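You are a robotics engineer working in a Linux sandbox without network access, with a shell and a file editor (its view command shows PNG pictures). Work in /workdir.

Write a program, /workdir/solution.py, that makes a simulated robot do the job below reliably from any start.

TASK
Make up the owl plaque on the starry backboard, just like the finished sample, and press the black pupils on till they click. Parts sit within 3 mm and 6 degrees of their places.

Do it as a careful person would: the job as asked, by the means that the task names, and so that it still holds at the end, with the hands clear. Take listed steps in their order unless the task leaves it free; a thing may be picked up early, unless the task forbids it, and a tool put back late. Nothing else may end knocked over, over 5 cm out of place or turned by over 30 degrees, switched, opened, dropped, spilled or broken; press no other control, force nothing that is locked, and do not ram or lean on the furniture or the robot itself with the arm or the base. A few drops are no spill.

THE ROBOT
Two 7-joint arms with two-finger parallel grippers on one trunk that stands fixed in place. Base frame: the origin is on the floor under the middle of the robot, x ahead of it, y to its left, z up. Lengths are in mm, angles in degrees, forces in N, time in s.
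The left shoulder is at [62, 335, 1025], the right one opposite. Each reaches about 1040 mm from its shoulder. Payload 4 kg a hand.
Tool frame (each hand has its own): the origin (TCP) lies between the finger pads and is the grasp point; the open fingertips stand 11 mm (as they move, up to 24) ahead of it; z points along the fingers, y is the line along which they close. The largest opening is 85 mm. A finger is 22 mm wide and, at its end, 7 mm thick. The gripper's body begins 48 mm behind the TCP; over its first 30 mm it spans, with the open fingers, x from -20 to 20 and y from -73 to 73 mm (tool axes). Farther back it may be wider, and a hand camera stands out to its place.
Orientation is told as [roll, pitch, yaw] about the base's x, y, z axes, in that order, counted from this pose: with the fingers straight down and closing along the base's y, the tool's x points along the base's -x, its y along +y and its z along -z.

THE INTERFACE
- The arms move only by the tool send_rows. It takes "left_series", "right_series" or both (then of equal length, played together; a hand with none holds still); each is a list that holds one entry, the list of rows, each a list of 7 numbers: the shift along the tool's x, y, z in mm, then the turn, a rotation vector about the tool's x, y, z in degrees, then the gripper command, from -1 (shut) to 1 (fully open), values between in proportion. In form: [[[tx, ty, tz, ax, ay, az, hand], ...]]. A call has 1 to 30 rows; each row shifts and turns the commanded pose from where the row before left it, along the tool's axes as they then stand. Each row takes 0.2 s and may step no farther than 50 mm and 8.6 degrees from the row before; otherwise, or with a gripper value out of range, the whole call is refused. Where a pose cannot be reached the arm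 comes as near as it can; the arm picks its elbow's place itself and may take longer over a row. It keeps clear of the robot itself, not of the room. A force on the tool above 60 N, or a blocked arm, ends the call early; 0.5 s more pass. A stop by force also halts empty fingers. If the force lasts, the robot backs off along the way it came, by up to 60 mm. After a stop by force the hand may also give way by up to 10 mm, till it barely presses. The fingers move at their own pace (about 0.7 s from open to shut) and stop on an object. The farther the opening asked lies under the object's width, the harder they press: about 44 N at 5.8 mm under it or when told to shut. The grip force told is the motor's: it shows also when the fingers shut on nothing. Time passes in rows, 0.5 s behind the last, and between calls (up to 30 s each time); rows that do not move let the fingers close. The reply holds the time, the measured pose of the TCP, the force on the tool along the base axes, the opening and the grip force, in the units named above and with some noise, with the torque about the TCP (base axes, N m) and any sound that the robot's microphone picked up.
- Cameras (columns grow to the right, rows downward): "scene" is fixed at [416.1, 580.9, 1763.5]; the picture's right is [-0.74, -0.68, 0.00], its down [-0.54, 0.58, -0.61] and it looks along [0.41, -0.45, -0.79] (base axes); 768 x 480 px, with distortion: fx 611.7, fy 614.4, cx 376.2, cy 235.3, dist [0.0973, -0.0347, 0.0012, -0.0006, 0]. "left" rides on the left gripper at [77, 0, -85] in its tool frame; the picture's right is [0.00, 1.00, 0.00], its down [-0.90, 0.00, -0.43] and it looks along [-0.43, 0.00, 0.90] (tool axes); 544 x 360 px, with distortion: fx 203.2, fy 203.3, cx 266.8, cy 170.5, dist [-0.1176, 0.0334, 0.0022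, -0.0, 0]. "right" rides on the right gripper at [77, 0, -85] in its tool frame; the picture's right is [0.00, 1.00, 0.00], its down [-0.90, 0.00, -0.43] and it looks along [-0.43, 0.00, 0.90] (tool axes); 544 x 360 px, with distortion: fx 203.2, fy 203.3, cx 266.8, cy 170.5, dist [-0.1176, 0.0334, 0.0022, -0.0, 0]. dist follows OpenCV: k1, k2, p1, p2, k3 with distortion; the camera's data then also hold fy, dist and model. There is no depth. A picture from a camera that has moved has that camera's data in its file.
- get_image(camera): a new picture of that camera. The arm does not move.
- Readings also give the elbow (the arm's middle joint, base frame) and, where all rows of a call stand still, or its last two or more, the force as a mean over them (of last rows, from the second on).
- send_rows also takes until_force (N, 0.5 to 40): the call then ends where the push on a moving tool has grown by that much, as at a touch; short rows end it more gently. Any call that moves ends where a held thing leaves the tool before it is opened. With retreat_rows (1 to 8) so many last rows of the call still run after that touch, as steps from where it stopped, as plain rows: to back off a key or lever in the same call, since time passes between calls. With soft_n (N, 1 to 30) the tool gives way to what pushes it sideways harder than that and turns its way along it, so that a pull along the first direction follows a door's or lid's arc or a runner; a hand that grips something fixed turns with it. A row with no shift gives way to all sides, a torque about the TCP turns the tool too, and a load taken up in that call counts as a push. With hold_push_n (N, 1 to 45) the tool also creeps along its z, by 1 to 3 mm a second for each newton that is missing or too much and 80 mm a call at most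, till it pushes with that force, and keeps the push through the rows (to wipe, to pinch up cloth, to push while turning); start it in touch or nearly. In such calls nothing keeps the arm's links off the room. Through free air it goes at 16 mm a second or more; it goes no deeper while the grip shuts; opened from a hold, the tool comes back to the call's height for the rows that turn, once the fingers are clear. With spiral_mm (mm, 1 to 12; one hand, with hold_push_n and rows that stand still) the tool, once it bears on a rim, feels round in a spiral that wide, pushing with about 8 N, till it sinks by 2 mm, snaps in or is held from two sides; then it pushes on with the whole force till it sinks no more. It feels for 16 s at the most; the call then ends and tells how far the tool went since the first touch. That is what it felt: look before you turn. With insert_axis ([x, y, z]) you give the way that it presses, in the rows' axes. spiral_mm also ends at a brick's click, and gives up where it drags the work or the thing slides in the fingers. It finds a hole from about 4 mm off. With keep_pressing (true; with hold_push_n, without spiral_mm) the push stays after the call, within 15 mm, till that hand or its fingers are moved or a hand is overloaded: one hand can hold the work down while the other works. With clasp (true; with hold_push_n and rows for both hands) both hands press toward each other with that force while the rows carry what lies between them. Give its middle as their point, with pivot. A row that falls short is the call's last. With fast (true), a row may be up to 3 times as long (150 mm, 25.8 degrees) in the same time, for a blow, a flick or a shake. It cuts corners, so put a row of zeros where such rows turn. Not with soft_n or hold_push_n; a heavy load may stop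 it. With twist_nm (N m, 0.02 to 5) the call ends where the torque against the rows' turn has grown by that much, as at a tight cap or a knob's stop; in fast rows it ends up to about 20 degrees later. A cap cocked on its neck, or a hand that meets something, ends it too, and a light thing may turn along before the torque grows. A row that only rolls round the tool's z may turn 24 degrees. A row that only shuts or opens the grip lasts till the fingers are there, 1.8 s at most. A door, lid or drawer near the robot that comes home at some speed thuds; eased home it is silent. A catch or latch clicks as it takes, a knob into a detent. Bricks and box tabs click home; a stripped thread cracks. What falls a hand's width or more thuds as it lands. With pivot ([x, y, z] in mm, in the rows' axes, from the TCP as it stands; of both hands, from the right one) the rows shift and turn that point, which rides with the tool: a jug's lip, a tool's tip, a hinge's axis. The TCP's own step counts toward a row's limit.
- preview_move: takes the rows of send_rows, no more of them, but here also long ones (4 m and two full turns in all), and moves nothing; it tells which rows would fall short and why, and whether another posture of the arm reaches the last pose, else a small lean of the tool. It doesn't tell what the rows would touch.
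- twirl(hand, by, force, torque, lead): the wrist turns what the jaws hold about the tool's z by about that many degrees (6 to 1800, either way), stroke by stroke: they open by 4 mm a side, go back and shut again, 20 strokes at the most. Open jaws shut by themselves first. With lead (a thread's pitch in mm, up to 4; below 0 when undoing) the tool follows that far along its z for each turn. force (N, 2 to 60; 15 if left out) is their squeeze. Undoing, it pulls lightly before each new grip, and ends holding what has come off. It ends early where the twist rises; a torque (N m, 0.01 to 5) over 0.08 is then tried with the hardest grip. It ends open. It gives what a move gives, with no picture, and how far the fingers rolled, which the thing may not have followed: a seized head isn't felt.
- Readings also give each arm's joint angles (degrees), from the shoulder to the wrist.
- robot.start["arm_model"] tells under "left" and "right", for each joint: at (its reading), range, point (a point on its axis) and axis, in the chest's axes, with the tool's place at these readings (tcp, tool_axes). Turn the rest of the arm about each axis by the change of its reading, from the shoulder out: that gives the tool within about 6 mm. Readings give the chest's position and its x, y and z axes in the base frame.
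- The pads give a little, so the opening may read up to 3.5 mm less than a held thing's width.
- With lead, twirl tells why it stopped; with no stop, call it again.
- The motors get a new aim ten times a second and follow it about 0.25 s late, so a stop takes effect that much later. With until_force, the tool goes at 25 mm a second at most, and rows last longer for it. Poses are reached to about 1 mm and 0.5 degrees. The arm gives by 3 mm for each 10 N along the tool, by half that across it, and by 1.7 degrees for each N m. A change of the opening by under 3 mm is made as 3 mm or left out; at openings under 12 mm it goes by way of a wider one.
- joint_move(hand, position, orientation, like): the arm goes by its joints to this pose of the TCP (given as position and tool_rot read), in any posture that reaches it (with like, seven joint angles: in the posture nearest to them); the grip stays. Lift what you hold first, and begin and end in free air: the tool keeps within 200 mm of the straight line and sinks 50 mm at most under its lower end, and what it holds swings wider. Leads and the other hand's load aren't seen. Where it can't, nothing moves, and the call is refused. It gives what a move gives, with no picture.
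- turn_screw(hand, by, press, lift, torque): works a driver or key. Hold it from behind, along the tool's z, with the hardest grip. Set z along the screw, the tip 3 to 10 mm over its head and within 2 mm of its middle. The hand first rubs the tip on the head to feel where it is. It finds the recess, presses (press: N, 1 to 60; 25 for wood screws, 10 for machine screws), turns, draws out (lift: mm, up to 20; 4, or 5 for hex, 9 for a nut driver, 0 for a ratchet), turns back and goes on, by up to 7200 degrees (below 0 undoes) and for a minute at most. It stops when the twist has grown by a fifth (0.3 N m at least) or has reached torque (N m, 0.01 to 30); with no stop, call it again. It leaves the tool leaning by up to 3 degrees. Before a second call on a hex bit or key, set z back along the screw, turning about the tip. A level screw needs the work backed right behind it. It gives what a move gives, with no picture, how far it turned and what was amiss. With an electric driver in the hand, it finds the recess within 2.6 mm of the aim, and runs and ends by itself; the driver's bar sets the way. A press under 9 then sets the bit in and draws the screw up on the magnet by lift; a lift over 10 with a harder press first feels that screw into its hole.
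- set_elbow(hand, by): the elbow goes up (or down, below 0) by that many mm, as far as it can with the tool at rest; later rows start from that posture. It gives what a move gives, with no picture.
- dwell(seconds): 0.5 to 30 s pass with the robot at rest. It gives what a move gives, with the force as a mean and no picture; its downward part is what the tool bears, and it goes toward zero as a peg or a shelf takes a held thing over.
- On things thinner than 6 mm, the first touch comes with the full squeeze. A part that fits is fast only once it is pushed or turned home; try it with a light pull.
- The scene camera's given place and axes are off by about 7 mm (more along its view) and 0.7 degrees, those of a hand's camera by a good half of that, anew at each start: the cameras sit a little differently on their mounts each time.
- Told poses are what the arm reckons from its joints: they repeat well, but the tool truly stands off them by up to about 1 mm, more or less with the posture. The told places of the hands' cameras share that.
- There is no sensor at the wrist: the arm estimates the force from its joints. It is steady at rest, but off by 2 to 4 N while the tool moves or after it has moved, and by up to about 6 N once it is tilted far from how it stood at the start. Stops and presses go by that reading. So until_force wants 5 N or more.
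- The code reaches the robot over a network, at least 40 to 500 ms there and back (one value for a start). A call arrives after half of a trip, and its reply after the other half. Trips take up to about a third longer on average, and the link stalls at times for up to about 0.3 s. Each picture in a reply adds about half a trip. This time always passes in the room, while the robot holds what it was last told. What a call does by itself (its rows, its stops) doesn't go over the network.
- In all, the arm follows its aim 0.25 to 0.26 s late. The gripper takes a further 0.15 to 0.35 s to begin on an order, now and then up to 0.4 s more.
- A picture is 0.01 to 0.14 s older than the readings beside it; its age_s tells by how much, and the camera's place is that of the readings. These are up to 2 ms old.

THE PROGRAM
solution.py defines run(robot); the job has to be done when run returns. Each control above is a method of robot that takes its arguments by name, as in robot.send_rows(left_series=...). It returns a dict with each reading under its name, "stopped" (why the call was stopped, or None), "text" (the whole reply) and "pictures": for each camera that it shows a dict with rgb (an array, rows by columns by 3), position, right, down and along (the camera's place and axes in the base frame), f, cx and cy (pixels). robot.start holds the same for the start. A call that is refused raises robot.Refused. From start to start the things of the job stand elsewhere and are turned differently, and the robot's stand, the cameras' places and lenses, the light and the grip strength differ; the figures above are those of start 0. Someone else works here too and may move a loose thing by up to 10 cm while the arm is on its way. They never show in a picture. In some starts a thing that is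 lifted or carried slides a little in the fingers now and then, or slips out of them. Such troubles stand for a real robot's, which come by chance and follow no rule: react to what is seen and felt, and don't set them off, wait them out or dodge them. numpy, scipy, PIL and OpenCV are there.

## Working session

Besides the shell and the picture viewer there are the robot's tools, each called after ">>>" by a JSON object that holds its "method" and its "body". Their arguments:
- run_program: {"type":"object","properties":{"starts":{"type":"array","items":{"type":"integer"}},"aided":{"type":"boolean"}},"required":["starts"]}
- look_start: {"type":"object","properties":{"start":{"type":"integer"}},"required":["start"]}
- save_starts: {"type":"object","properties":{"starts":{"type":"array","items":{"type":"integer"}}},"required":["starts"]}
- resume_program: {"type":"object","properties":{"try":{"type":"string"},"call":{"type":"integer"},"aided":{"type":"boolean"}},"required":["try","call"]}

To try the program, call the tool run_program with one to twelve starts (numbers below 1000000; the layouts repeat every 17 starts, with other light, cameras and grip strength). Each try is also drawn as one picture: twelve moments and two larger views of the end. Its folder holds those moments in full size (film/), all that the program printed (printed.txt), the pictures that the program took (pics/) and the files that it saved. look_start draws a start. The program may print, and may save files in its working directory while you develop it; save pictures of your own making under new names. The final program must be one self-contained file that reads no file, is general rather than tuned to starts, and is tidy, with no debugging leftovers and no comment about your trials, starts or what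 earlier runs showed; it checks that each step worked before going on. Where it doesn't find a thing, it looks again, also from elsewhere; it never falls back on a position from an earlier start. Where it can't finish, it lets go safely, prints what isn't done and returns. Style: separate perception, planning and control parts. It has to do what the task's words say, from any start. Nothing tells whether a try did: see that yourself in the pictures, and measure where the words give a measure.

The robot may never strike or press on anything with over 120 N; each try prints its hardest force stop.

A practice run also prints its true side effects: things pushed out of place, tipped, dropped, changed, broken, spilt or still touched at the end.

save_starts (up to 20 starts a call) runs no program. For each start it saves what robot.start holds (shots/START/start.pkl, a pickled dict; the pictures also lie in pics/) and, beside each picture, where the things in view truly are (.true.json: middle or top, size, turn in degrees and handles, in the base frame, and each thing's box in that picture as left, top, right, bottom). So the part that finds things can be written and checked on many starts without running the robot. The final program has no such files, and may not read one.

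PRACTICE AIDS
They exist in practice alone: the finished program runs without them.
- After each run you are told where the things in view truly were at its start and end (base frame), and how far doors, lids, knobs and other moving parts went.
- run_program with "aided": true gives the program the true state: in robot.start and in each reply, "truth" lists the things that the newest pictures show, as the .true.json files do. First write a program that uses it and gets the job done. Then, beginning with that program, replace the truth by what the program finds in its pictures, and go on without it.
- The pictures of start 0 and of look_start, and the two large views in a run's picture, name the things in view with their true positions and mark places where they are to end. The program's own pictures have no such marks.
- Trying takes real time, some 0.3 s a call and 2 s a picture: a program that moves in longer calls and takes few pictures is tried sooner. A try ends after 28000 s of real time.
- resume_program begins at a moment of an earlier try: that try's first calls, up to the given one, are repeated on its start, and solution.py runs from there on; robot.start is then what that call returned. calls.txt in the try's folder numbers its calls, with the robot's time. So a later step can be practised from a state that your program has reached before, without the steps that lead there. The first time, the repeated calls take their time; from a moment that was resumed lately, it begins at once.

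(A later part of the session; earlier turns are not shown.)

View /workdir/v/a.png

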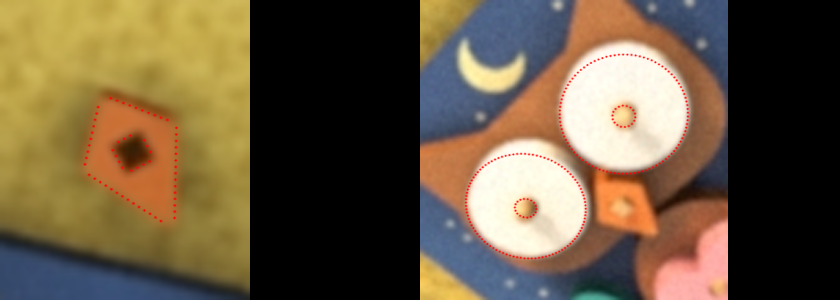

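```bash
cd /workdir; cat build.sh; wc -l src/*.py; cat src/e_job.py
```

```text
#!/bin/sh
cd /workdir; cat src/[a-z]_*.py > final.py
if [ "$1" = final ]; then cp final.py solution.py; else { cat final.py; python3 - "$@" <<'P'
import sys
h=open('/workdir/devhooks.py').read()
if len(sys.argv)>1: h+='\n_WHICH=%r\n'%sys.argv[2].split(',')+open('/workdir/devdrop.py').read()
print(open('/workdir/devtail.py').read().replace("exec(open('/workdir/devhooks.py').read())",h))
P
} > solution.py; fi
python3 -c "import solution" && wc -l final.py
   337 src/a_models.py
   523 src/b_perception.py
   527 src/c_planning.py
   197 src/d_control.py
   568 src/e_job.py
  2152 total


# ======================================================================================
# The job
# ======================================================================================

SURVEY_HEIGHT = 280.0
SURVEY_STATIONS = [(500, 130, 0), (610, 130, 8), (720, 130, 18), (720, 400, 18), (610, 400, 8), (500, 400, 0)]
CALIBRATION_VIEWS = [(0, 130), (-80, 110), (0, 70), (80, 110)]
INSPECTION_VIEWS = [(-80, 110), (0, 130), (80, 110)]
SURE_SCORE = 0.45
FOUND_SCORE = 0.6
AMID_CLUTTER_SCORE = 0.88
BOARD_SPREAD = (3, 3, 0.6, 0.15, 0.15, 1.5)
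GRIPPED_SPREAD = (1.5, 0.7, 0.4, 0.2, 0.2, 4)
HELD_SPREAD = (0.5, 0.2, 0.3, 0.3, 0.6, 0.5)
SLID_SPREAD = (4, 0.3, 2, 0.5, 6, 1)
ASKEW_SPREAD = (1, 1, 0.3, 0.3, 0.3, 1)
SEATED_SPREAD = (0.4, 0.4, 4, 1.5, 1.5, 2)
SEATING_FORCES = (12, 18)
CLICKING_FORCES = (14, 20, 26, 32)
HOME_GAP = 1.3
ATTEMPTS = 8


class Job:
    def __init__(self, robot):
        self.arms = {side: Arm(robot, side) for side in ("left", "right")}
        self.scene = Scene()
        self.resting = set()
        self.vacated = []
        self.home = set()

    # ---- Moving about ----

    def planner(self, part=None):
        return Planner(self.scene, {side: arm.reach for side, arm in self.arms.items()}, part)

    def travel(self, arm, goal):
        """Takes a hand to a goal, once the other one is out of the way."""
        for other in self.arms.values():
            if other is not arm:
                self.rest(other)
        self.resting.discard(arm.side)
        self.go(arm, goal)

    def go(self, arm, goal):
        """Takes a hand, open unless it holds a part, to a goal over everything in its way."""
        load = arm.load
        points = hand_cloud(arm.opening if load else FULL_OPENING)
        if load:
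            kind = load.part.kind
            points = np.vstack([points, apply(load.pose, np.vstack([kind.footprint, kind.skin[::5]]))])
        else:
            arm.aim_grip(FULL_OPENING)
            if arm.tangled:
                arm.untangle()
        corners = self.planner(load and load.part).route(arm.side, arm.pose, goal, arm.turn_to(goal), points)
        arm.move(*corners, goal, step=25 if load else 40)

    def rest(self, arm):
        if arm.side not in self.resting:
            self.go(arm, arm.resting_pose)
            self.resting.add(arm.side)

    def arm_for(self, pose):
        """The arm to look at a pose with: the nearer one, or the one at work if it is near enough."""
        return min(self.arms.values(), key=lambda arm: -arm.outward * pose[1, 3] + 200 * (arm.side in self.resting))

    def tour(self, arm, target, stations):
        """Views of a target pose from each (winding, height) that is in reach."""
        for winding, height in stations:
            tool = self.planner().viewpoint(arm.side, target[:3, 3], winding, height)
            if tool is not None:
                self.travel(arm, tool)
                yield arm.look()

    # ---- Getting to know the table ----

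    def survey(self):
        """Pictures of the whole table, each with the arm that took it."""
        shots = []
        for arm, (x, y, tilt) in product(self.arms.values(), SURVEY_STATIONS):
            self.travel(arm, tool_pose((x, arm.outward * y, SURVEY_HEIGHT), 0, tilt))
            shots.append((arm, arm.shoot()))
        return shots

    def prepare(self):
        """Finds the backboard, calibrates both cameras on it and maps the table."""
        for arm in self.arms.values():
            arm.rise(max(SURVEY_HEIGHT - arm.pose[2, 3], 0))
        for arm in sorted(self.arms.values(), key=lambda arm: -arm.outward * arm.pose[1, 3]):
            self.rest(arm)
        shots = self.survey()
        views = [arm.view(shot) for arm, shot in shots]
        boards = agreed_sightings(views, BOARD)
        if not boards:
            raise Setback("the backboard is not in sight")
        self.scene.board = boards[0].pose
        self.scene.bare, self.scene.clutter = map_clutter(views, [(BOARD, self.scene.board)])
        for arm in reversed(self.arms.values()):
            self.feel_table(arm)
            self.calibrate(arm)
        if np.ptp([arm.table_height for arm in self.arms.values()]) > 3:
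            raise Setback("the hands feel the table at different heights")
        self.take_stock([arm.view(shot) for arm, shot in shots])

    def take_stock(self, views):
        """Takes the best sightings for the parts that are missing, the large parts first, and maps the rest."""
        scene = self.scene
        for kind in KINDS:
            for sighting in agreed_sightings(views, kind) if scene.missing(kind) else []:
                refuted = any(part.kind is kind and gap(part.pose, sighting.pose) < 20 for part in self.vacated)
                if scene.missing(kind) and sighting.score > 0.3 and scene.is_free(sighting.pose) and not refuted:
                    scene.loose.append(Part(kind, sighting.pose))
        scene.bare, scene.clutter = map_clutter(views, scene.things())

    def feel_table(self, arm):
        """Finds the table's height with the shut fingertips, on bare cloth near the backboard."""
        tools = [tool_pose((*spot, 70), arm.reach.bearing(spot)) for spot in self.scene.room().spots_over(45)]
        tools.sort(key=lambda tool: gap(tool, self.scene.board) + 200 * arm.reach.strain(tool))
        for tool in tools[:16:4]:
            self.travel(arm, tool)
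            if arm.look().share_of("cloth", EYE, levelled(arm.pose, 0)) < 0.95:
                continue
            arm.grip(0)
            arm.lower(22, step=5)
            touched = arm.feel(50)
            if touched:
                arm.table_height += apply(arm.pose, (0, 0, fingertip(0)))[2]
            arm.rise(60)
            if touched:
                return
        raise Setback("there is no bare place to feel the table")

    def calibrate(self, arm):
        """Finds how the hand's camera really sits, from views of the stars."""
        for _ in range(3):
            views = list(self.tour(arm, self.scene.board, CALIBRATION_VIEWS))
            found = [(view, board) for view, board in zip(views, map(recognise_board, views)) if board is not None]
            if found:
                self.scene.board = levelled(found[-1][1], 0)
            if len(found) >= 3:
                mount, board, misfit = calibrate(*zip(*found))
                if misfit < 0.8:
                    arm.mount, self.scene.board = mount, board
                    return
        raise Setback(f"the {arm.side} camera could not be calibrated")

    # ---- Keeping up with the table ----

    def notice(self, view, wanted):
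        """Updates the loose parts in a close view. The wanted part counts as lost unless it is seen."""
        scene = self.scene
        if wanted.askew:
            sighting = fit([view], wanted.kind, wanted.pose, ASKEW_SPREAD, frame(*wanted.pose[:3, 3]))
            wanted.pose = sighting.pose
            if sighting.score < 0.35:
                scene.lose(wanted)
        for kind in KINDS:
            shown = [part for part in scene.loose if part.kind is kind and not part.askew and (
                part is wanted or view.share_seen(kind, part.pose) > 0.9 and gap(part.pose, view.camera) < 200)]
            sightings = [s for s in detect(view, kind) if s.score > SURE_SCORE] if shown else []
            for part in shown:
                near = [s for s in sightings if gap(s.pose, part.pose) < 15]
                if near:
                    part.pose = levelled(near[0].pose, 0)
                elif part is wanted or view.share_of("cloth", kind, part.pose) > 0.4:
                    scene.lose(part)

    def sight(self, kind, near):
        """Sightings of a part that is not yet known, from three sides round a pose; the likeliest first."""
        scene = self.scene
        views = list(self.tour(self.arm_for(near), levelled(near, 0), INSPECTION_VIEWS))
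        if gap(near, scene.board) < 200 and not any(map(self.track_board, reversed(views))):
            any(map(self.refind_board, views))
        things, relief = scene.things(), scene.relief(0)
        return [sighting for sighting in locate([view.unexplained(things) for view in views], kind, near, relief)
                if sighting.score > (AMID_CLUTTER_SCORE if scene.clutter.at(sighting.pose[:3, 3]) else FOUND_SCORE)
                and scene.bears(kind, sighting.pose, relief)
                and not any(other is kind and gap(pose, sighting.pose) < 12 for other, pose in things)]

    def search(self, kind, near):
        """Looks for a missing part round a pose, and more closely if it shows up far from there."""
        sightings = self.sight(kind, near)
        if sightings and gap(sightings[0].pose, near) > 70:
            sightings = self.sight(kind, sightings[0].pose)
        if sightings:
            self.scene.add(kind, sightings[0].pose)

    def find_lost(self):
        """Looks for each part that has left its pose, since it may lie in the way."""
        while self.scene.lost:
            part = self.scene.lost.pop()
            self.vacated.append(part)
            if self.scene.missing(part.kind):
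                self.search(part.kind, part.pose)

    def find_anywhere(self, kind):
        """Looks for a missing part on the backboard, and then all over the table."""
        self.search(kind, self.scene.board)
        if self.scene.missing(kind):
            self.take_stock([arm.view(shot) for arm, shot in self.survey()])
        if self.scene.missing(kind):
            raise Setback(f"no {kind.name} is in sight")

    def track_board(self, view):
        """Updates the backboard's pose from a view, if it is about where it was. Tells whether it is."""
        sighting = fit([view.behind(self.scene.plaque())], BOARD, self.scene.board, BOARD_SPREAD)
        stars, _ = match_stars(view, sighting.pose, 1.5)
        fits = sighting.score > 0.55 and len(stars) >= len(view.stars) / 2 - 1
        if fits:
            self.scene.board = sighting.pose
        return fits

    def refind_board(self, view):
        """Updates the backboard's pose from a view, wherever it has gone. Tells whether the view shows it."""
        board = recognise_board(view)
        if board is not None:
            self.scene.board = levelled(board, 0)
        return board is not None

    def find_board(self, arm):
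        """Looks for a backboard that has been moved, and gives a view of it."""
        arm.rise(40)
        for view in self.tour(arm, self.scene.board, CALIBRATION_VIEWS):
            if self.refind_board(view):
                return view
        raise Setback("the backboard is not where it was")

    # ---- Taking a part ----

    def plan(self, place, current):
        """The best transfer of a loose part of the right kind: first one that lies askew, as it may be in the way."""
        def favoured(part, hold):
            kept = current is not None and current.part is part and self.hovers(part, hold)
            return (0 if kept else 0.7) + (0.3 if hold.side in self.resting else 0)

        parts = self.scene.parts(place.kind)
        options = [self.planner(part).transfer(place, partial(favoured, part)) for part in parts]
        if not any(options):
            for part in parts:
                self.scene.lose(part)
            raise Setback(f"there is no {place.kind.name} that can be taken")
        return min(filter(None, options), key=lambda transfer: (not transfer.part.askew, transfer.cost))

    def hovers(self, part, hold):
        """Whether a hand hangs over a part, about ready for a hold."""
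        step = untwist(inv(self.arms[hold.side].pose) @ raised(part.pose @ hold.tool, LOOK_HEIGHT))
        return norm(step[:3]) < 20 and norm(step[3:]) < 7

    def approach(self, place):
        """Plans, goes over the part and looks, till the plan holds for what is seen there."""
        transfer = None
        for _ in range(5):
            earlier, transfer = transfer, self.plan(place, transfer)
            arm, part = self.arms[transfer.hold.side], transfer.part
            if earlier is not None and earlier.part is part and self.hovers(part, transfer.hold):
                return arm, transfer
            self.travel(arm, raised(part.pose @ transfer.hold.tool, LOOK_HEIGHT))
            self.notice(arm.look(), part)
            if part not in self.scene.loose:
                break
        raise Setback(f"the {place.kind.name} is not where it was seen")

    def pick(self, arm, transfer):
        """Grips a part, and sees how it sits in the fingers. After a failure the part has to be found anew."""
        part, hold = transfer.part, transfer.hold
        tool = part.pose @ hold.tool
        try:
            self.close_on(arm, tool, transfer)
            exact = transfer.stopover is None and not transfer.rescue
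            pose = self.see_grip(arm.look(), part, hold) if exact else inv(arm.pose) @ part.pose
        except Setback:
            self.scene.botched.append(tool)
            self.scene.lose(part)
            raise
        arm.load = Load(part, hold, pose, arm.opening)

    @staticmethod
    def close_on(arm, tool, transfer):
        """Lowers the open fingers to a pose round a part, and shuts them."""
        name, width = transfer.part.kind.name, transfer.hold.width
        arm.aim_grip(transfer.opening)
        arm.move(raised(tool, 18), step=10)
        arm.settle(raised(tool, 18), tolerance=0.6)
        touched = arm.lower(arm.pose[2, 3] - tool[2, 3], step=3)
        height = arm.pose[2, 3] - tool[2, 3]
        if touched and height > (3.5 if transfer.rescue else 2):
            raise Setback(f"the fingers met something over the {name}")
        if abs(height) > 0.6 and not (touched and transfer.rescue):
            arm.move(tool)
        arm.grip(0)
        if not max(width - 5, 2) < arm.opening < width + (7 if transfer.rescue else 2.5):
            raise Setback(f"the grip on the {name} is {arm.opening:.0f} mm wide")

    @staticmethod
    def see_grip(view, part, hold):
        """The pose in the tool's frame of a part that the fingers have just centred."""
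        jaws = frame(*view.tool[:2, 3], 0, heading_and_tilt(view.tool)[0])
        off_centre = (inv(jaws) @ part.pose @ hold.tool)[1, 3]
        centred = jaws @ frame(y=-off_centre) @ inv(jaws) @ part.pose
        sighting = fit([view], part.kind, centred, GRIPPED_SPREAD, jaws, (4, 2.5, 1.5, 1.5))
        if sighting.score < SURE_SCORE:
            raise Setback(f"the {part.kind.name} does not sit in the fingers as planned")
        return inv(view.tool) @ sighting.pose

    @staticmethod
    def check_grip(view, load):
        """Updates a held part's pose, which may have slid in the fingers on the way."""
        kind, start, axes = load.part.kind, view.tool @ load.pose, view.tool @ frame(z=load.pose[2, 3])
        kept = fit([view], kind, start, HELD_SPREAD, axes, (4, 2.5, 1.5, 1.5))
        slid = fit([view], kind, start, SLID_SPREAD, axes, (10, 8, 6, 4, 2.5, 1.5, 1.5))
        sighting = slid if slid.score > kept.score + 0.15 else kept
        if sighting.score < SURE_SCORE:
            raise Setback(f"the {kind.name} has slid in the fingers")
        load.pose = inv(view.tool) @ sighting.pose

    # ---- Putting a part down ----

    def carry(self, arm, pose):
        self.travel(arm, pose @ inv(arm.load.pose))

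    @staticmethod
    def let_go(arm):
        """Opens a little, and leaves straight upward."""
        arm.load = None
        arm.grip(min(arm.opening + 1 + RELEASE_EXTRA, FULL_OPENING))
        arm.rise(20, step=7)
        arm.aim_grip(FULL_OPENING)
        arm.rise(LOOK_HEIGHT - 20, step=10)

    def set_down(self, arm, pose):
        self.carry(arm, raised(pose, 18))
        arm.press(18, TOUCH_FORCE)
        arm.load.part.pose = levelled(arm.load_pose, 0)
        self.let_go(arm)

    def lay_flat(self, arm):
        """Leans a rescued part toward level just over the cloth, lets it go and draws the fingers back."""
        part = arm.load.part
        tools = self.planner(part).landing(arm.load.actual_hold)
        if tools is None:
            raise Setback(f"there is no room to lay the {part.kind.name} down")
        upright, leaned = tools
        self.travel(arm, raised(upright, 25))
        arm.move(raised(leaned, 20), step=15)
        arm.lower(arm.pose[2, 3] - leaned[2, 3])
        part.pose = arm.load_pose
        arm.load = None
        self.scene.loose.remove(part)
        arm.grip(arm.opening + 1 + RELEASE_EXTRA)
        arm.move(raised(leaned @ frame(z=-22), 2), step=5)
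        arm.move(raised(leaned @ frame(z=-22), 25), raised(upright, 50))
        self.search(part.kind, part.pose)
        if any(other.askew for other in self.scene.parts(part.kind)):
            self.scene.bare.paint(oval(*part.pose[:2, 3], part.kind.radius), 0)

    def line_up(self, arm, place):
        """Brings a held part over its pegs, and finds its seat by one picture of both."""
        load = arm.load
        for _ in range(3):
            cost, goal = self.planner(load.part).best_seat(load.actual_hold, place)
            if cost == np.inf:
                raise Setback(f"the {place.name} cannot be seated with this grip")
            turn = inv(self.scene.goal(place)) @ goal
            self.carry(arm, raised(goal, place.peg_length + 5))
            view = arm.look()
            self.check_grip(view, load)
            if self.track_board(view.behind([(load.part.kind, view.tool @ load.pose)])):
                goal = self.scene.goal(place) @ turn
                return Seat(place, goal, self.planner(load.part).release_height(load.actual_hold, goal))
            self.find_board(arm)
        raise Setback("the backboard does not stay in place")

    @staticmethod
    def offset(arm, seat):
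        """Where a held part is, from its seat."""
        return arm.load_pose[:3, 3] - seat.pose[:3, 3]

    def push_down(self, arm, seat, force):
        """Pushes a held part toward its seat, as far as the fingers may follow. Gives its offset."""
        if seat.release:
            arm.lower(self.offset(arm, seat)[2] - seat.release, force, step=2)
        else:
            arm.press(self.offset(arm, seat)[2], force)
        return self.offset(arm, seat)

    def engage(self, arm, seat, misses):
        """Lowers a held part lightly till it takes its pegs. Each miss is noted, and shifts the next aim."""
        peg_length = seat.place.peg_length
        for _ in range(3):
            arm.settle(frame(*next_aim(misses), peg_length + 2.5) @ seat.pose @ inv(arm.load.pose))
            offset = self.push_down(arm, seat, TOUCH_FORCE)
            if offset[2] < peg_length - 1.2:
                return True
            misses.append(offset[:2])
            arm.rise(3)
        return False

    def drive(self, arm, seat):
        """Pushes an engaged part ever harder till it is down or clicks. Tells whether it stayed on its pegs."""
        snaps = seat.place.kind is PUPIL
        start = offset = self.offset(arm, seat)
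        for force in CLICKING_FORCES if snaps else SEATING_FORCES:
            if arm.heard_click if snaps else offset[2] < seat.release + HOME_GAP:
                break
            offset = self.push_down(arm, seat, force)
            jammed, skidded = offset[2] > seat.place.peg_length - 2.5, norm((offset - start)[:2]) > 2.5
            if (jammed or skidded) and not (snaps and arm.heard_click):
                arm.rise(seat.place.peg_length + 3 - offset[2], step=5)
                return False
        return True

    def seat(self, arm, place):
        """Puts a held part on its pegs, looking again whenever a few tries have failed."""
        misses = []
        for _ in range(4):
            seat = self.line_up(arm, place)
            arm.heard_click = False
            if self.engage(arm, seat, misses) and self.drive(arm, seat):
                down = arm.heard_click if place.kind is PUPIL else self.offset(arm, seat)[2] < HOME_GAP
                self.scene.loose.remove(arm.load.part)
                self.scene.seated.append(place)
                self.let_go(arm)
                if self.verify(arm, place) < 3.5 and down:
                    self.home.add(place)
                return
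        raise Setback(f"the {place.name} would not go on the pegs")

    def height_seen(self, view, place):
        """How far over its place a view shows a part to sit on its pegs; None if it does not show it there."""
        goal = self.scene.goal(place)
        view = view.behind([(kind, pose) for kind, pose in self.scene.plaque() if pose[2, 3] > goal[2, 3] + 4])
        sightings = [fit([view], place.kind.plugged, raised(goal, height), SEATED_SPREAD)
                     for height in np.arange(0, place.peg_length - 1, 6)]
        best = max(sightings, key=by_score)
        if best.score > SURE_SCORE and self.scene.sits_at(place, best.pose):
            return best.pose[2, 3] - goal[2, 3]
        return None

    def verify(self, arm, place):
        """Checks by a picture that a part has stayed on its pegs. Gives its height over its place."""
        view = arm.look()
        if not self.track_board(view):
            view = self.find_board(arm)
        height = self.height_seen(view, place)
        if height is None:
            self.scene.unseat(place)
            raise Setback(f"the {place.name} cannot be seen on the pegs")
        return height

    def push_home(self, place):
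        """Presses a part that is on its pegs with the fingertips, till it is felt to be down or clicks."""
        hold = self.planner().push(place)
        arm = self.arms[hold.side]
        self.travel(arm, raised(self.scene.goal(place) @ hold.tool, LOOK_HEIGHT))
        self.verify(arm, place)
        tool = raised(self.scene.goal(place) @ hold.tool, -TIP_CLEARANCE)
        arm.grip(hold.width)
        arm.move(raised(tool, place.peg_length + 3), step=10)
        arm.settle(raised(tool, place.peg_length + 3), tolerance=0.6)
        arm.heard_click = False
        for force in TOUCH_FORCE, *(CLICKING_FORCES if place.kind is PUPIL else SEATING_FORCES):
            arm.press(arm.pose[2, 3] - tool[2, 3], force)
            down = arm.pose[2, 3] - tool[2, 3] < HOME_GAP + 0.5
            if arm.heard_click if place.kind is PUPIL else down:
                break
        arm.rise(place.peg_length + 3, step=7)
        self.let_go(arm)
        self.verify(arm, place)
        if not (down or arm.heard_click):
            raise Setback(f"the {place.name} would not go all the way down")
        self.home.add(place)

    def inspect(self):
        """Looks over the whole plaque. A part that no view shows on its pegs counts as lost."""
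        scene = self.scene
        unseen = list(scene.seated)
        for view in self.tour(self.arm_for(scene.board), scene.board, CALIBRATION_VIEWS):
            if not self.track_board(view):
                self.refind_board(view)
            unseen = [place for place in unseen if self.height_seen(view, place) is None]
            if not unseen:
                return
        for place in unseen:
            scene.unseat(place)
            self.home.discard(place)
        raise Setback(f"not seen on the plaque: {', '.join(place.name for place in unseen)}")

    # ---- The whole ----

    def fill(self, place):
        """Brings a part to a place, with a change of grip on the way where one is needed."""
        for _ in range(8):
            arm, transfer = self.approach(place)
            self.pick(arm, transfer)
            if transfer.stopover is not None:
                self.set_down(arm, transfer.stopover)
            elif transfer.rescue:
                self.lay_flat(arm)
                self.inspect()
            else:
                return self.seat(arm, place)
        raise Setback(f"no grip will do for the {place.name}")

    def free_hand(self, arm):
        """Gets a hand empty and clear: a part that it still holds is laid on bare cloth."""
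        load = arm.load
        if arm.holding:
            arm.rise(20)
            spot = self.planner(load.part).stopover({load.hold: 0}, {load.hold: 0})[2]
            self.set_down(arm, load.part.pose if spot is None else spot)
            return self.scene.lose(load.part)
        if load:
            load.part.pose = levelled(arm.load_pose, 0)
            self.scene.lose(load.part)
        if arm.side not in self.resting:
            self.let_go(arm)

    def attempt(self, step, *arguments):
        """Does a step. After a setback it frees the hands and gives False."""
        try:
            step(*arguments)
            return True
        except Setback as setback:
            print(f"Setback: {setback}.")
        for arm in [*self.arms.values()] * 2:
            try:
                if arm.load or arm.command < 1:
                    self.free_hand(arm)
            except Setback as setback:
                print(f"Setback: {setback}.")
        return False

    def advance(self, place):
        """Takes the next step that a place needs."""
        if self.scene.lost:
            self.find_lost()
        elif place in self.scene.seated:
            self.push_home(place)
        elif self.scene.parts(place.kind):
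            self.fill(place)
        else:
            self.find_anywhere(place.kind)

    def assemble(self):
        """Works through the places in order, the pupils last; one that keeps failing waits for the others."""
        failures = Counter()
        while True:
            due = [place for place in [*self.scene.seated, *self.scene.open_places()]
                   if place not in self.home and failures[place] < ATTEMPTS]
            if not due:
                return
            place = min(due, key=lambda p: (p.kind is PUPIL, failures[p] // 3))
            failures[place] += not self.attempt(self.advance, place)


def run(robot):
    job = Job(robot)
    if any(job.attempt(job.prepare) for _ in range(3)):
        job.assemble()
        if not job.attempt(job.inspect):
            job.assemble()
    for arm in job.arms.values():
        job.attempt(job.rest, arm)
    undone = [place.name for place in PLACES if place not in job.home]
    print(f"Not done: {', '.join(undone)}." if undone else "The owl plaque is complete.")
```

```bash
cd /workdir; cat src/d_control.py; sed -n 1,60p src/a_models.py; cat ed.py
```

```text
# ======================================================================================
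# Control: one arm with its gripper and camera
# ======================================================================================

USUAL_TABLE_HEIGHT = 760.0
TOUCH_FORCE = 6.0
FIRM_FORCE = 10.0
GIVE = 1.2  # mm for each N, with the arm stretched out
REST = (380, 480, 290)
RESTING_JOINTS = [-25, 7, 0, 98, 0, 75, 25]


class Setback(Exception):
    """A step did not work; it may be tried again."""


@dataclass
class Load:
    """A part in the fingers: the planned hold, the part's pose in the tool's frame and the opening."""
    part: Part
    hold: Hold
    pose: np.ndarray
    width: float
    slipped: bool = False

    @property
    def actual_hold(self):
        return Hold(self.hold.side, self.width, inv(self.pose), 0)


class Arm:
    """Moves one arm. Its poses count z from the table's top, whose height it finds by touch."""

    def __init__(self, robot, side):
        self.robot, self.side = robot, side
        self.outward = 1 if side == "left" else -1
        self.reply = robot.start
        self.table_height = USUAL_TABLE_HEIGHT
        self.command = 1.0
        self.load = None
        self.heard_click = False
        self.fell_short = False
        self.resting_pose = tool_pose(np.multiply(REST, (1, self.outward, 1)), 0)
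        self.mount = inv(self.told_pose) @ camera_pose(robot.start["pictures"][side])
        self.shoulder = np.add(robot.start["chest position"], robot.start["arm_model"][side]["point"][1])

    def read(self, name):
        return self.reply[f"{self.side}_{name}"]

    @property
    def told_pose(self):
        pose = np.eye(4)
        pose[:3, :3] = Rotation.from_euler("xyz", self.read("tool_rot"), degrees=True).as_matrix() * [-1, 1, -1]
        pose[:3, 3] = self.read("position")
        return pose

    @property
    def pose(self):
        return raised(self.told_pose, -self.table_height)

    @property
    def opening(self):
        return self.read("grip_width")

    @property
    def holding(self):
        return self.load is not None and not self.load.slipped and self.opening > self.load.width / 2

    @property
    def shoulder_flipped(self):
        return abs(self.read("joint angles")[0]) > 90

    @property
    def tangled(self):
        """Whether the arm is in a posture that keeps it from its goals: a flipped shoulder or wrist, say."""
        return self.fell_short or self.shoulder_flipped or self.read("joint angles")[5] < 0

    @property
    def load_pose(self):
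        return self.pose @ self.load.pose

    @property
    def reach(self):
        """A part never sits in the fingers quite as planned, so a loaded arm has some slack."""
        return Reach(self.shoulder - [0, 0, self.table_height], 3.0 if self.load else 0.0)

    def turn_to(self, goal):
        """The change of heading to a goal that keeps the last joint off its stops."""
        by_joint = -self.outward * self.read("joint angles")[6]
        winding = by_joint + wrap(self.reach.winding(self.pose) - by_joint)
        bearing_change = self.reach.bearing(goal[:3, 3]) - self.reach.bearing(self.pose[:3, 3])
        return self.reach.winding(goal) - winding + bearing_change

    def order(self, control, **arguments):
        try:
            self.reply = control(**arguments)
        except self.robot.Refused as refusal:
            raise Setback(f"the {self.side} arm refused a move: {refusal}") from refusal

    def follow(self, poses, **options):
        """Goes through poses, the first being where the tool is. Tells whether something stopped it."""
        rows = [[*map(float, untwist(inv(a) @ b)), self.command] for a, b in zip(poses, poses[1:])]
        for first in range(0, len(rows), 30):
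            self.order(self.robot.send_rows, **{f"{self.side}_series": [rows[first:first + 30]]}, **options)
            self.heard_click |= any(word in str(self.reply.get("heard")) for word in ("snap", "click"))
            if self.load and (not self.holding or "left the tool" in str(self.reply["stopped"])):
                self.load.slipped = True
                raise Setback(f"the {self.load.part.kind.name} slipped out of the fingers")
            if self.reply["stopped"]:
                return True
        return False

    def glide(self, poses):
        """Goes through poses in free air."""
        if self.follow(poses):
            raise Setback(f"the {self.side} arm was stopped: {self.reply['stopped']}")
        if norm(self.pose[:3, 3] - poses[-1][:3, 3]) > 12:
            self.fell_short = True
            raise Setback(f"the {self.side} arm fell short of its goal")

    def move(self, *goals, step=40.0):
        """Goes through free air, in straight lines from goal to goal."""
        poses = [self.pose]
        for goal in goals:
            turn = self.turn_to(goal) - (self.turn_to(poses[-1]) if len(poses) > 1 else 0)
            poses += between(poses[-1], goal, turn, step, 8)[1:] + [goal]
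        self.glide(poses)

    def rise(self, height, step=20.0):
        goal = raised(self.pose, min(height, self.reach.headroom(self.pose)))
        self.glide(between(self.pose, goal, 0, step, 8) + [goal])

    def untangle(self):
        """Rises well clear of the table, and goes to rest by the joints. A shoulder flips back best at rest."""
        self.fell_short = False
        for _ in range(4):
            wanting = REST[2] - self.pose[2, 3]
            if wanting > 15:
                self.follow(between(self.pose, raised(self.pose, min(wanting, 100)), 0, 20, 8))
        if self.shoulder_flipped:
            self.follow(between(self.pose, self.resting_pose, self.turn_to(self.resting_pose), 40, 8))
        position = raised(self.resting_pose, self.table_height)[:3, 3].tolist()
        self.order(self.robot.joint_move, hand=self.side, position=position, orientation=[0, 0, 180],
                   like=RESTING_JOINTS)

    def settle(self, goal, tolerance=0.3):
        """Nudges the tool till its fingertips stand over a goal, against the friction of the joints."""
        for attempt in range(8):
            miss = apply(goal, (0, 0, 20)) - apply(self.pose, (0, 0, 20))
            twisted = abs(wrap(heading_and_tilt(goal)[0] - heading_and_tilt(self.pose)[0]))
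            if max(norm(miss[:2]), abs(miss[2]) / 3, twisted / 1.5) < tolerance + 0.05 * attempt:
                return
            self.move(goal, step=15)

    def lower(self, depth, force=TOUCH_FORCE, step=2.5):
        """Goes straight down by depth at the most, and leaves no push behind. Tells whether it touched."""
        goal = raised(self.pose, -depth)
        if self.follow(between(self.pose, goal, 0, step, 8), until_force=force):
            return True
        held_back = self.pose[2, 3] - goal[2, 3]
        if held_back > 2:
            self.follow([self.pose, raised(self.pose, held_back)])
        return held_back > 2

    def press(self, way, force):
        """Goes down a way and on against the arm's give, till it pushes with a force."""
        self.lower(max(way, 0) + 2 + GIVE * force, force, step=2)

    def feel(self, depth):
        """Goes down by depth at the most, till a firmer push confirms a touch. Tells whether one did."""
        floor = self.pose[2, 3] - depth
        while self.pose[2, 3] > floor and self.lower(self.pose[2, 3] - floor, step=2):
            height = self.pose[2, 3]
            self.press(0, FIRM_FORCE)
            if self.pose[2, 3] > height - 1.5:
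                return True
        return False

    def aim_grip(self, opening):
        """Sets the opening that the fingers go to during the next rows."""
        self.command = float(np.clip(2 * opening / FULL_OPENING - 1, -1, 1))

    def grip(self, opening):
        self.aim_grip(opening)
        self.follow([self.pose, self.pose])

    def shoot(self):
        return self.robot.get_image(camera=self.side)["pictures"][self.side], self.told_pose, self.opening

    def view(self, shot):
        picture, told_pose, opening = shot
        return View(picture, raised(told_pose, -self.table_height), self.mount, opening)

    def look(self):
        return self.view(self.shoot())
"""Makes up the owl plaque: sets every part on its pegs and presses the pupils home.

Lengths are in mm, angles in degrees, forces in N. A pose is a 4 x 4 matrix.
The file has five sections: models, perception, planning, control and the job.
"""
from collections import Counter
from copy import copy
from dataclasses import dataclass, field, replace
from functools import cached_property, lru_cache, partial
from itertools import product

import cv2
import numpy as np
from numpy.linalg import inv, norm
from scipy.optimize import least_squares
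from scipy.spatial.transform import Rotation

# ======================================================================================
# Models: poses, the hand, the parts and the plaque
# ======================================================================================


def frame(x=0.0, y=0.0, z=0.0, yaw=0.0):
    """A level pose."""
    c, s = np.cos(np.radians(yaw)), np.sin(np.radians(yaw))
    return np.array([[c, -s, 0, x], [s, c, 0, y], [0, 0, 1, z], [0, 0, 0, 1.0]])


def twist(step):
    """The pose given by a shift and a rotation vector."""
    pose = np.eye(4)
    pose[:3, :3] = cv2.Rodrigues(np.radians(np.asarray(step[3:6], float)))[0]
    pose[:3, 3] = step[:3]
    return pose


def untwist(pose):
    """The shift and rotation vector of a pose."""
    return np.r_[pose[:3, 3], Rotation.from_matrix(pose[:3, :3]).as_rotvec(degrees=True)]


def apply(pose, points):
    return np.asarray(points, float) @ pose[:3, :3].T + pose[:3, 3]


def raised(pose, height):
    return frame(z=height) @ pose


def yaw_of(pose):
    return np.degrees(np.arctan2(pose[1, 0], pose[0, 0]))


def lean_of(pose):
    """The angle between a pose's z axis and the vertical."""
    return np.degrees(np.arccos(np.clip(pose[2, 2], -1, 1)))


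def levelled(pose, z):
    return frame(pose[0, 3], pose[1, 3], z, yaw_of(pose))
def sub(f,a,b,n=1):
    s=open(f).read(); assert s.count(a)>=1,(f,a); assert n==0 or s.count(a)==n,(f,a,s.count(a)); open(f,'w').write(s.replace(a,b))
def cut(f,a,b,new):
    s=open(f).read(); i=s.index(a); j=s.index(b,i); open(f,'w').write(s[:i]+new+s[j:])
A,B,C,D,J=[f'/workdir/src/{x}.py' for x in('a_models','b_perception','c_planning','d_control','e_job')]
```

```bash
cd /workdir; sed -n 60,337p src/a_models.py
```

```text
    return frame(pose[0, 3], pose[1, 3], z, yaw_of(pose))


def wrap(angle, period=360.0):
    return (angle + period / 2) % period - period / 2


def gap(a, b):
    """The level distance between two poses."""
    return norm(a[:2, 3] - b[:2, 3])


def at_height(points, z):
    return np.c_[points, np.full(len(points), float(z))]


def by_first(entry):
    return entry[0]


def tool_pose(position, heading, tilt=0.0):
    """The fingers down, the camera's side toward heading, and leaning that way by tilt."""
    return frame(*position, heading) @ twist([0, 0, 0, 0, -tilt, 0]) @ np.diag([1.0, -1, -1, 1])


def heading_and_tilt(tool):
    return wrap(np.degrees(np.arctan2(tool[1, 1], tool[0, 1])) + 90), np.degrees(np.arcsin(tool[2, 0]))


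# ---- The hand, in its tool frame ----

FULL_OPENING = 85.0
PAD_HALF_WIDTH = 11.0
PAD_THICKNESS = 7.5


def fingertip(opening):
    """How far the fingertips stand ahead of the TCP: the fingers swing on 57.5 mm links."""
    return np.sqrt(57.49 ** 2 - (37 - (FULL_OPENING - opening) / 2) ** 2) - 33


def box(xs, ys, zs):
    return np.array(list(product(xs, ys, zs)), float)


def hand_solids(opening):
    """The corners of convex solids that make up the hand: two pads, two linkages, the palm."""
    half, tip = opening / 2, fingertip(opening)
    pad = np.vstack([box((-PAD_HALF_WIDTH, PAD_HALF_WIDTH), (half, half + PAD_THICKNESS), (tip - 38, tip)),
                     box((-7, 7), (half + 13,), (tip - 38, tip - 18))])
    linkage = np.vstack([box((-17, 17), (half + 2, half + 13), (tip - 42,)),
                         box((-13, 13), (half + 29,), (tip - 47,)),
                         box((-19, 19), (6, 58 + half / 3), (-80,))])
    mirror = [1, -1, 1]
    return [pad, pad * mirror, linkage, linkage * mirror, box((-22, 22), (-42, 42), (-100, -50))]


# ---- The parts; each frame lies in the underside, midway between the holes ----

THICKNESS = 9.0
HOLE_RADIUS = 3.4


def oval(x, y, rx, ry=None, count=72):
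    turn = np.linspace(0, 2 * np.pi, count, endpoint=False)
    return np.c_[x + rx * np.cos(turn), y + (ry or rx) * np.sin(turn)]


def hull(*point_sets):
    return cv2.convexHull(np.vstack(point_sets).astype(np.float32))[:, 0].astype(float)


def slab(x0, x1, y0, y1, radius=0.05):
    return hull(*[oval(x, y, radius) for x in (x0 + radius, x1 - radius) for y in (y0 + radius, y1 - radius)])


def mirrored(*pieces):
    return [*pieces, *[hull(piece * [-1, 1]) for piece in pieces]]


def rim(polygon, spacing):
    """Evenly spaced points and outward normals round a convex polygon, without its sharp corners."""
    closed = np.vstack([polygon, polygon[:1]])
    run = np.r_[0, np.cumsum(norm(np.diff(closed, axis=0), axis=1))]
    count = max(8, round(run[-1] / spacing))
    stations = (np.arange(count) + 0.5) * run[-1] / count

    def point(shift):
        return np.stack([np.interp((stations + shift) % run[-1], run, closed[:, i]) for i in (0, 1)], 1)

    chord = point(0.8) - point(-0.8)
    smooth = norm(chord, axis=1) > 1.55
    normals = np.c_[chord[:, 1], -chord[:, 0]] / norm(chord, axis=1)[:, None]
    return point(0)[smooth], normals[smooth]


def depth_in(polygon, points):
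    """How far points lie inside a convex polygon; negative outside."""
    contour = polygon.astype(np.float32)
    return np.array([cv2.pointPolygonTest(contour, (float(x), float(y)), True) for x, y in points])


@dataclass
class Grip:
    """Where the fingers may close on a part: the middle, the line's angle and the width."""
    x: float
    y: float
    angle: float
    width: float
    cost: float = 0.0
    height: float = 0.0


@dataclass(eq=False)
class Kind:
    """A flat part: convex pieces, holes through it, pegs (outline, top) standing on it, and the directions
    of the flanks it can stand on. A part that is not flat has the points of its body."""
    name: str
    colour: str
    pieces: list
    holes: list = field(default_factory=list)
    grips: list = field(default_factory=list)
    period: float = 360.0
    pegs: list = field(default_factory=list)
    flanks: tuple = ()
    body: np.ndarray = None

    @property
    def height(self):
        return self.solids[0][:, 2].max()

    @cached_property
    def radius(self):
        return norm(np.vstack(self.pieces), axis=1).max()

    @cached_property
    def plugged(self):
        """The part as it looks on its pegs, which hide the holes."""
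        return replace(self, holes=[])

    @cached_property
    def solids(self):
        """The corners of the convex solids that make up the part, without its pegs."""
        if self.body is not None:
            return [self.body]
        return [np.vstack([at_height(piece, 0), at_height(piece, THICKNESS)]) for piece in self.pieces]

    @cached_property
    def skin(self):
        """Points all over the part's flanks."""
        if self.body is not None:
            return self.body
        outline = np.vstack([np.vstack([piece[::1 + len(piece) // 80], rim(piece, 1)[0]]) for piece in self.pieces])
        return np.vstack([at_height(outline, z) for z in np.linspace(0, THICKNESS, 7)])

    @cached_property
    def postures(self):
        """Each way to rest on the table, upright first: the part's pose, and the shape that it then has."""
        tips = [(90, flank) for flank in self.flanks] + [(180, 0)] * (self.body is not None)
        found = [(np.eye(4), self)]
        for roll, flank in tips:
            pose = twist([0, 0, 0, 0, roll, 0]) @ frame(yaw=-flank)
            points = apply(pose, self.skin)
            pose[:3, 3] = -np.r_[points[:, :2].mean(axis=0), points[:, 2].min()]
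            outline = hull(apply(pose, self.skin)[:, :2])
            found.append((pose, Kind(self.name, self.colour, [outline], period=360 if roll == 90 else 0)))
        return found

    @cached_property
    def edges(self):
        """Points on the top face's edges, normals out of the wood, and which of them rim a hole."""
        found = []
        for piece in self.pieces:
            points, normals = rim(piece, np.clip(self.radius / 20, 1.2, 4))
            free = np.ones(len(points), bool)
            for other in self.pieces:
                if other is not piece:
                    free &= depth_in(other, points + 0.3 * normals) < -0.8
            found.append(np.c_[points, normals, np.zeros(len(points))][free])
        for hole in self.holes:
            points, normals = rim(hole, 1.2)
            found.append(np.c_[points, -normals, np.ones(len(points))])
        found = np.vstack(found)
        return at_height(found[:, :2], THICKNESS), at_height(found[:, 2:4], 0), found[:, 4] > 0

    @cached_property
    def footprint(self):
        """A grid of points that covers the underside."""
        line = np.arange(-self.radius, self.radius, np.clip(self.radius / 10, 1.5, 6))
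        grid = np.array(list(product(line, line)))
        inside = np.max([depth_in(piece, grid) for piece in self.pieces], axis=0) > 0
        return at_height(grid[inside], 0)


def bores(*centres):
    return [oval(x, y, HOLE_RADIUS) for x, y in centres]


def dowels(height, *centres):
    return [(oval(x, y, 3.0, count=12), THICKNESS + height) for x, y in centres]


def round_grips(width):
    return [Grip(0, 0, angle, width) for angle in range(0, 180, 15)]


def turned_body(profile):
    """Points on a round body, from the (radius, height) of rings on it."""
    return np.vstack([at_height(oval(0, 0, radius), z) for radius, z in profile])


BOARD = Kind("backboard", "blue", [slab(-75, 75, -100.25, 99.75, 14)], pegs=[
    *dowels(24.5, (-22, 47), (22, 47)),
    *dowels(20, (0, -20.3), (0, -38.3), (-17, -81.5), (17, -81.5)),
    *dowels(11, (-45.05, -13.45), (45.05, -13.45), (-48.45, -37.25), (48.45, -37.25))])
BRANCH = Kind("branch", "green", [slab(-66, 66, -9, 9, 8.99)], bores((-17, 0), (17, 0)),
              [Grip(0, 0, 90, 18)], period=180, flanks=(90,))
BODY = Kind("body", "brown", [oval(0, 0, 29, 39)], bores((0, -9), (0, 9)),
            [Grip(0, 0, 0, 58), Grip(0, 0, 90, 78, cost=4)], period=180)
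HEAD = Kind("head", "brown",
            [slab(-48, 48, -34, 23, 24), *mirrored(hull([(44.4, 11.5), (19.7, 23), (25, 10)], oval(44.1, 35.5, 1.5)))],
            bores((-22, 0), (22, 0)),
            [Grip(0, -5.5, 90, 57), Grip(0, -22, 0, 5, cost=5, height=THICKNESS),
             Grip(0, -22, 90, 5, cost=5, height=THICKNESS)],
            pegs=[(slab(-2.5, 2.5, -24.5, -19.5), 20.0)])
WING = Kind("wing", "teal", [hull(oval(0, 6, 13, 26), oval(0, -35.7, 2.1))], bores((0, -12), (0, 12)),
            [Grip(0, 6, 0, 26)])
FEET = Kind("feet", "brown",
            [slab(-10, 10, -5.3, 5.3),
             *mirrored(slab(5.5, 28.5, -6, 6), *[oval(x, y, 4.5) for x in (10, 17, 24) for y in (-6, 6)])],
            bores((-17, 0), (17, 0)),
            [Grip(0, 0, 0, 57), Grip(0, 0, 90, 21, cost=1)], period=180, flanks=(90,))
HEART = Kind("heart", "pink", mirrored(hull(oval(9.6, 10.6, 13), oval(0, -21.6, 2))), bores((0, -9), (0, 9)),
             [Grip(3.3, 6.1, 35.7, 41.6), Grip(-3.3, 6.1, -35.7, 41.6), Grip(0, 10.6, 0, 45.2, cost=1)],
             flanks=(-35.7, 90))
BEAK = Kind("beak", "brown", [hull(*[oval(x, y, 1) for x, y in ((0, 10.4), (-8.2, 0.9), (8.2, 0.9), (0, -14.2))])],
            [slab(-2.9, 2.9, -2.9, 2.9)],
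            [Grip(1.9, -2.5, 28.5, 16.4), Grip(-1.9, -2.5, -28.5, 16.4), Grip(0, 0.9, 0, 18.4, cost=2)],
            flanks=(-28.5, 49.2))
EYE = Kind("eye disc", "white", [oval(0, 0, 19)], bores((0, 0)), round_grips(38), period=0, flanks=(0,))
PUPIL = Kind("pupil", "black", [oval(0, 0, 8.8)], [], round_grips(18), period=0, flanks=(0,), body=turned_body(
    [*((8.8, z) for z in np.linspace(0, 9, 7)), (6.5, 10.8), (3.5, 11.7), (0.5, 12)]))

STARS = at_height([
    (28.39, 82.31), (-17.54, 75.1), (52.26, 73.19), (32.42, 70.97), (48.44, 60.82), (-57.44, 56.15),
    (15.54, 55.65), (58.15, 54.03), (-57.33, 48.17), (51.32, 41.17), (27.24, 37.98), (-51.68, 37.14),
    (-27.97, 33.93), (24.76, 24.03), (-61.76, 23.77), (48.31, 19.38), (8.57, 18.18), (-56.13, 12.03),
    (-15.05, -3.28), (-39.59, -8.67), (34.88, -12.58), (54.2, -15.96), (-9.6, -16.25), (64.23, -23.01),
    (-40.51, -24.29), (-29.8, -27.66), (45.57, -29.3), (-64.93, -38.49), (64.35, -38.64), (-27.87, -44.88),
    (-44.14, -45.81), (-9.83, -47.94), (-3.94, -50.62), (39.68, -53.65), (25.3, -59.28), (-0.88, -64.65),
    (-39.54, -66.4), (32.93, -84.33), (-68.81, -87.58)], THICKNESS)


@dataclass(eq=False)
class Place:
    """Where a part belongs on the backboard, how far the pegs rise above it, and what must be there first."""
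    name: str
    kind: Kind
    pose: np.ndarray
    peg_length: float
    needs: tuple = ()


PLACES = [
    Place("left wing", WING, frame(-46.75, -25.35, 9, -8.1), 11),
    Place("right wing", WING, frame(46.75, -25.35, 9, 8.1), 11),
    Place("branch", BRANCH, frame(0, -81.5, 9), 20),
    Place("head", HEAD, frame(0, 47, 9), 24.5),
    Place("body", BODY, frame(0, -29.3, 9), 20, ("left wing", "right wing")),
    Place("feet", FEET, frame(0, -81.5, 18), 11, ("branch",)),
    Place("heart", HEART, frame(0, -29.3, 18), 11, ("body",)),
    Place("beak", BEAK, frame(0, 24.95, 18), 11, ("head", "body")),
    Place("left eye disc", EYE, frame(-22, 47, 18), 15.5, ("head", "beak")),
    Place("right eye disc", EYE, frame(22, 47, 18), 15.5, ("head", "beak")),
    Place("left pupil", PUPIL, frame(-22, 47, 27), 6.5, ("left eye disc",)),
    Place("right pupil", PUPIL, frame(22, 47, 27), 6.5, ("right eye disc",)),
]
KINDS = sorted(dict.fromkeys(place.kind for place in PLACES), key=lambda kind: -kind.radius)
```

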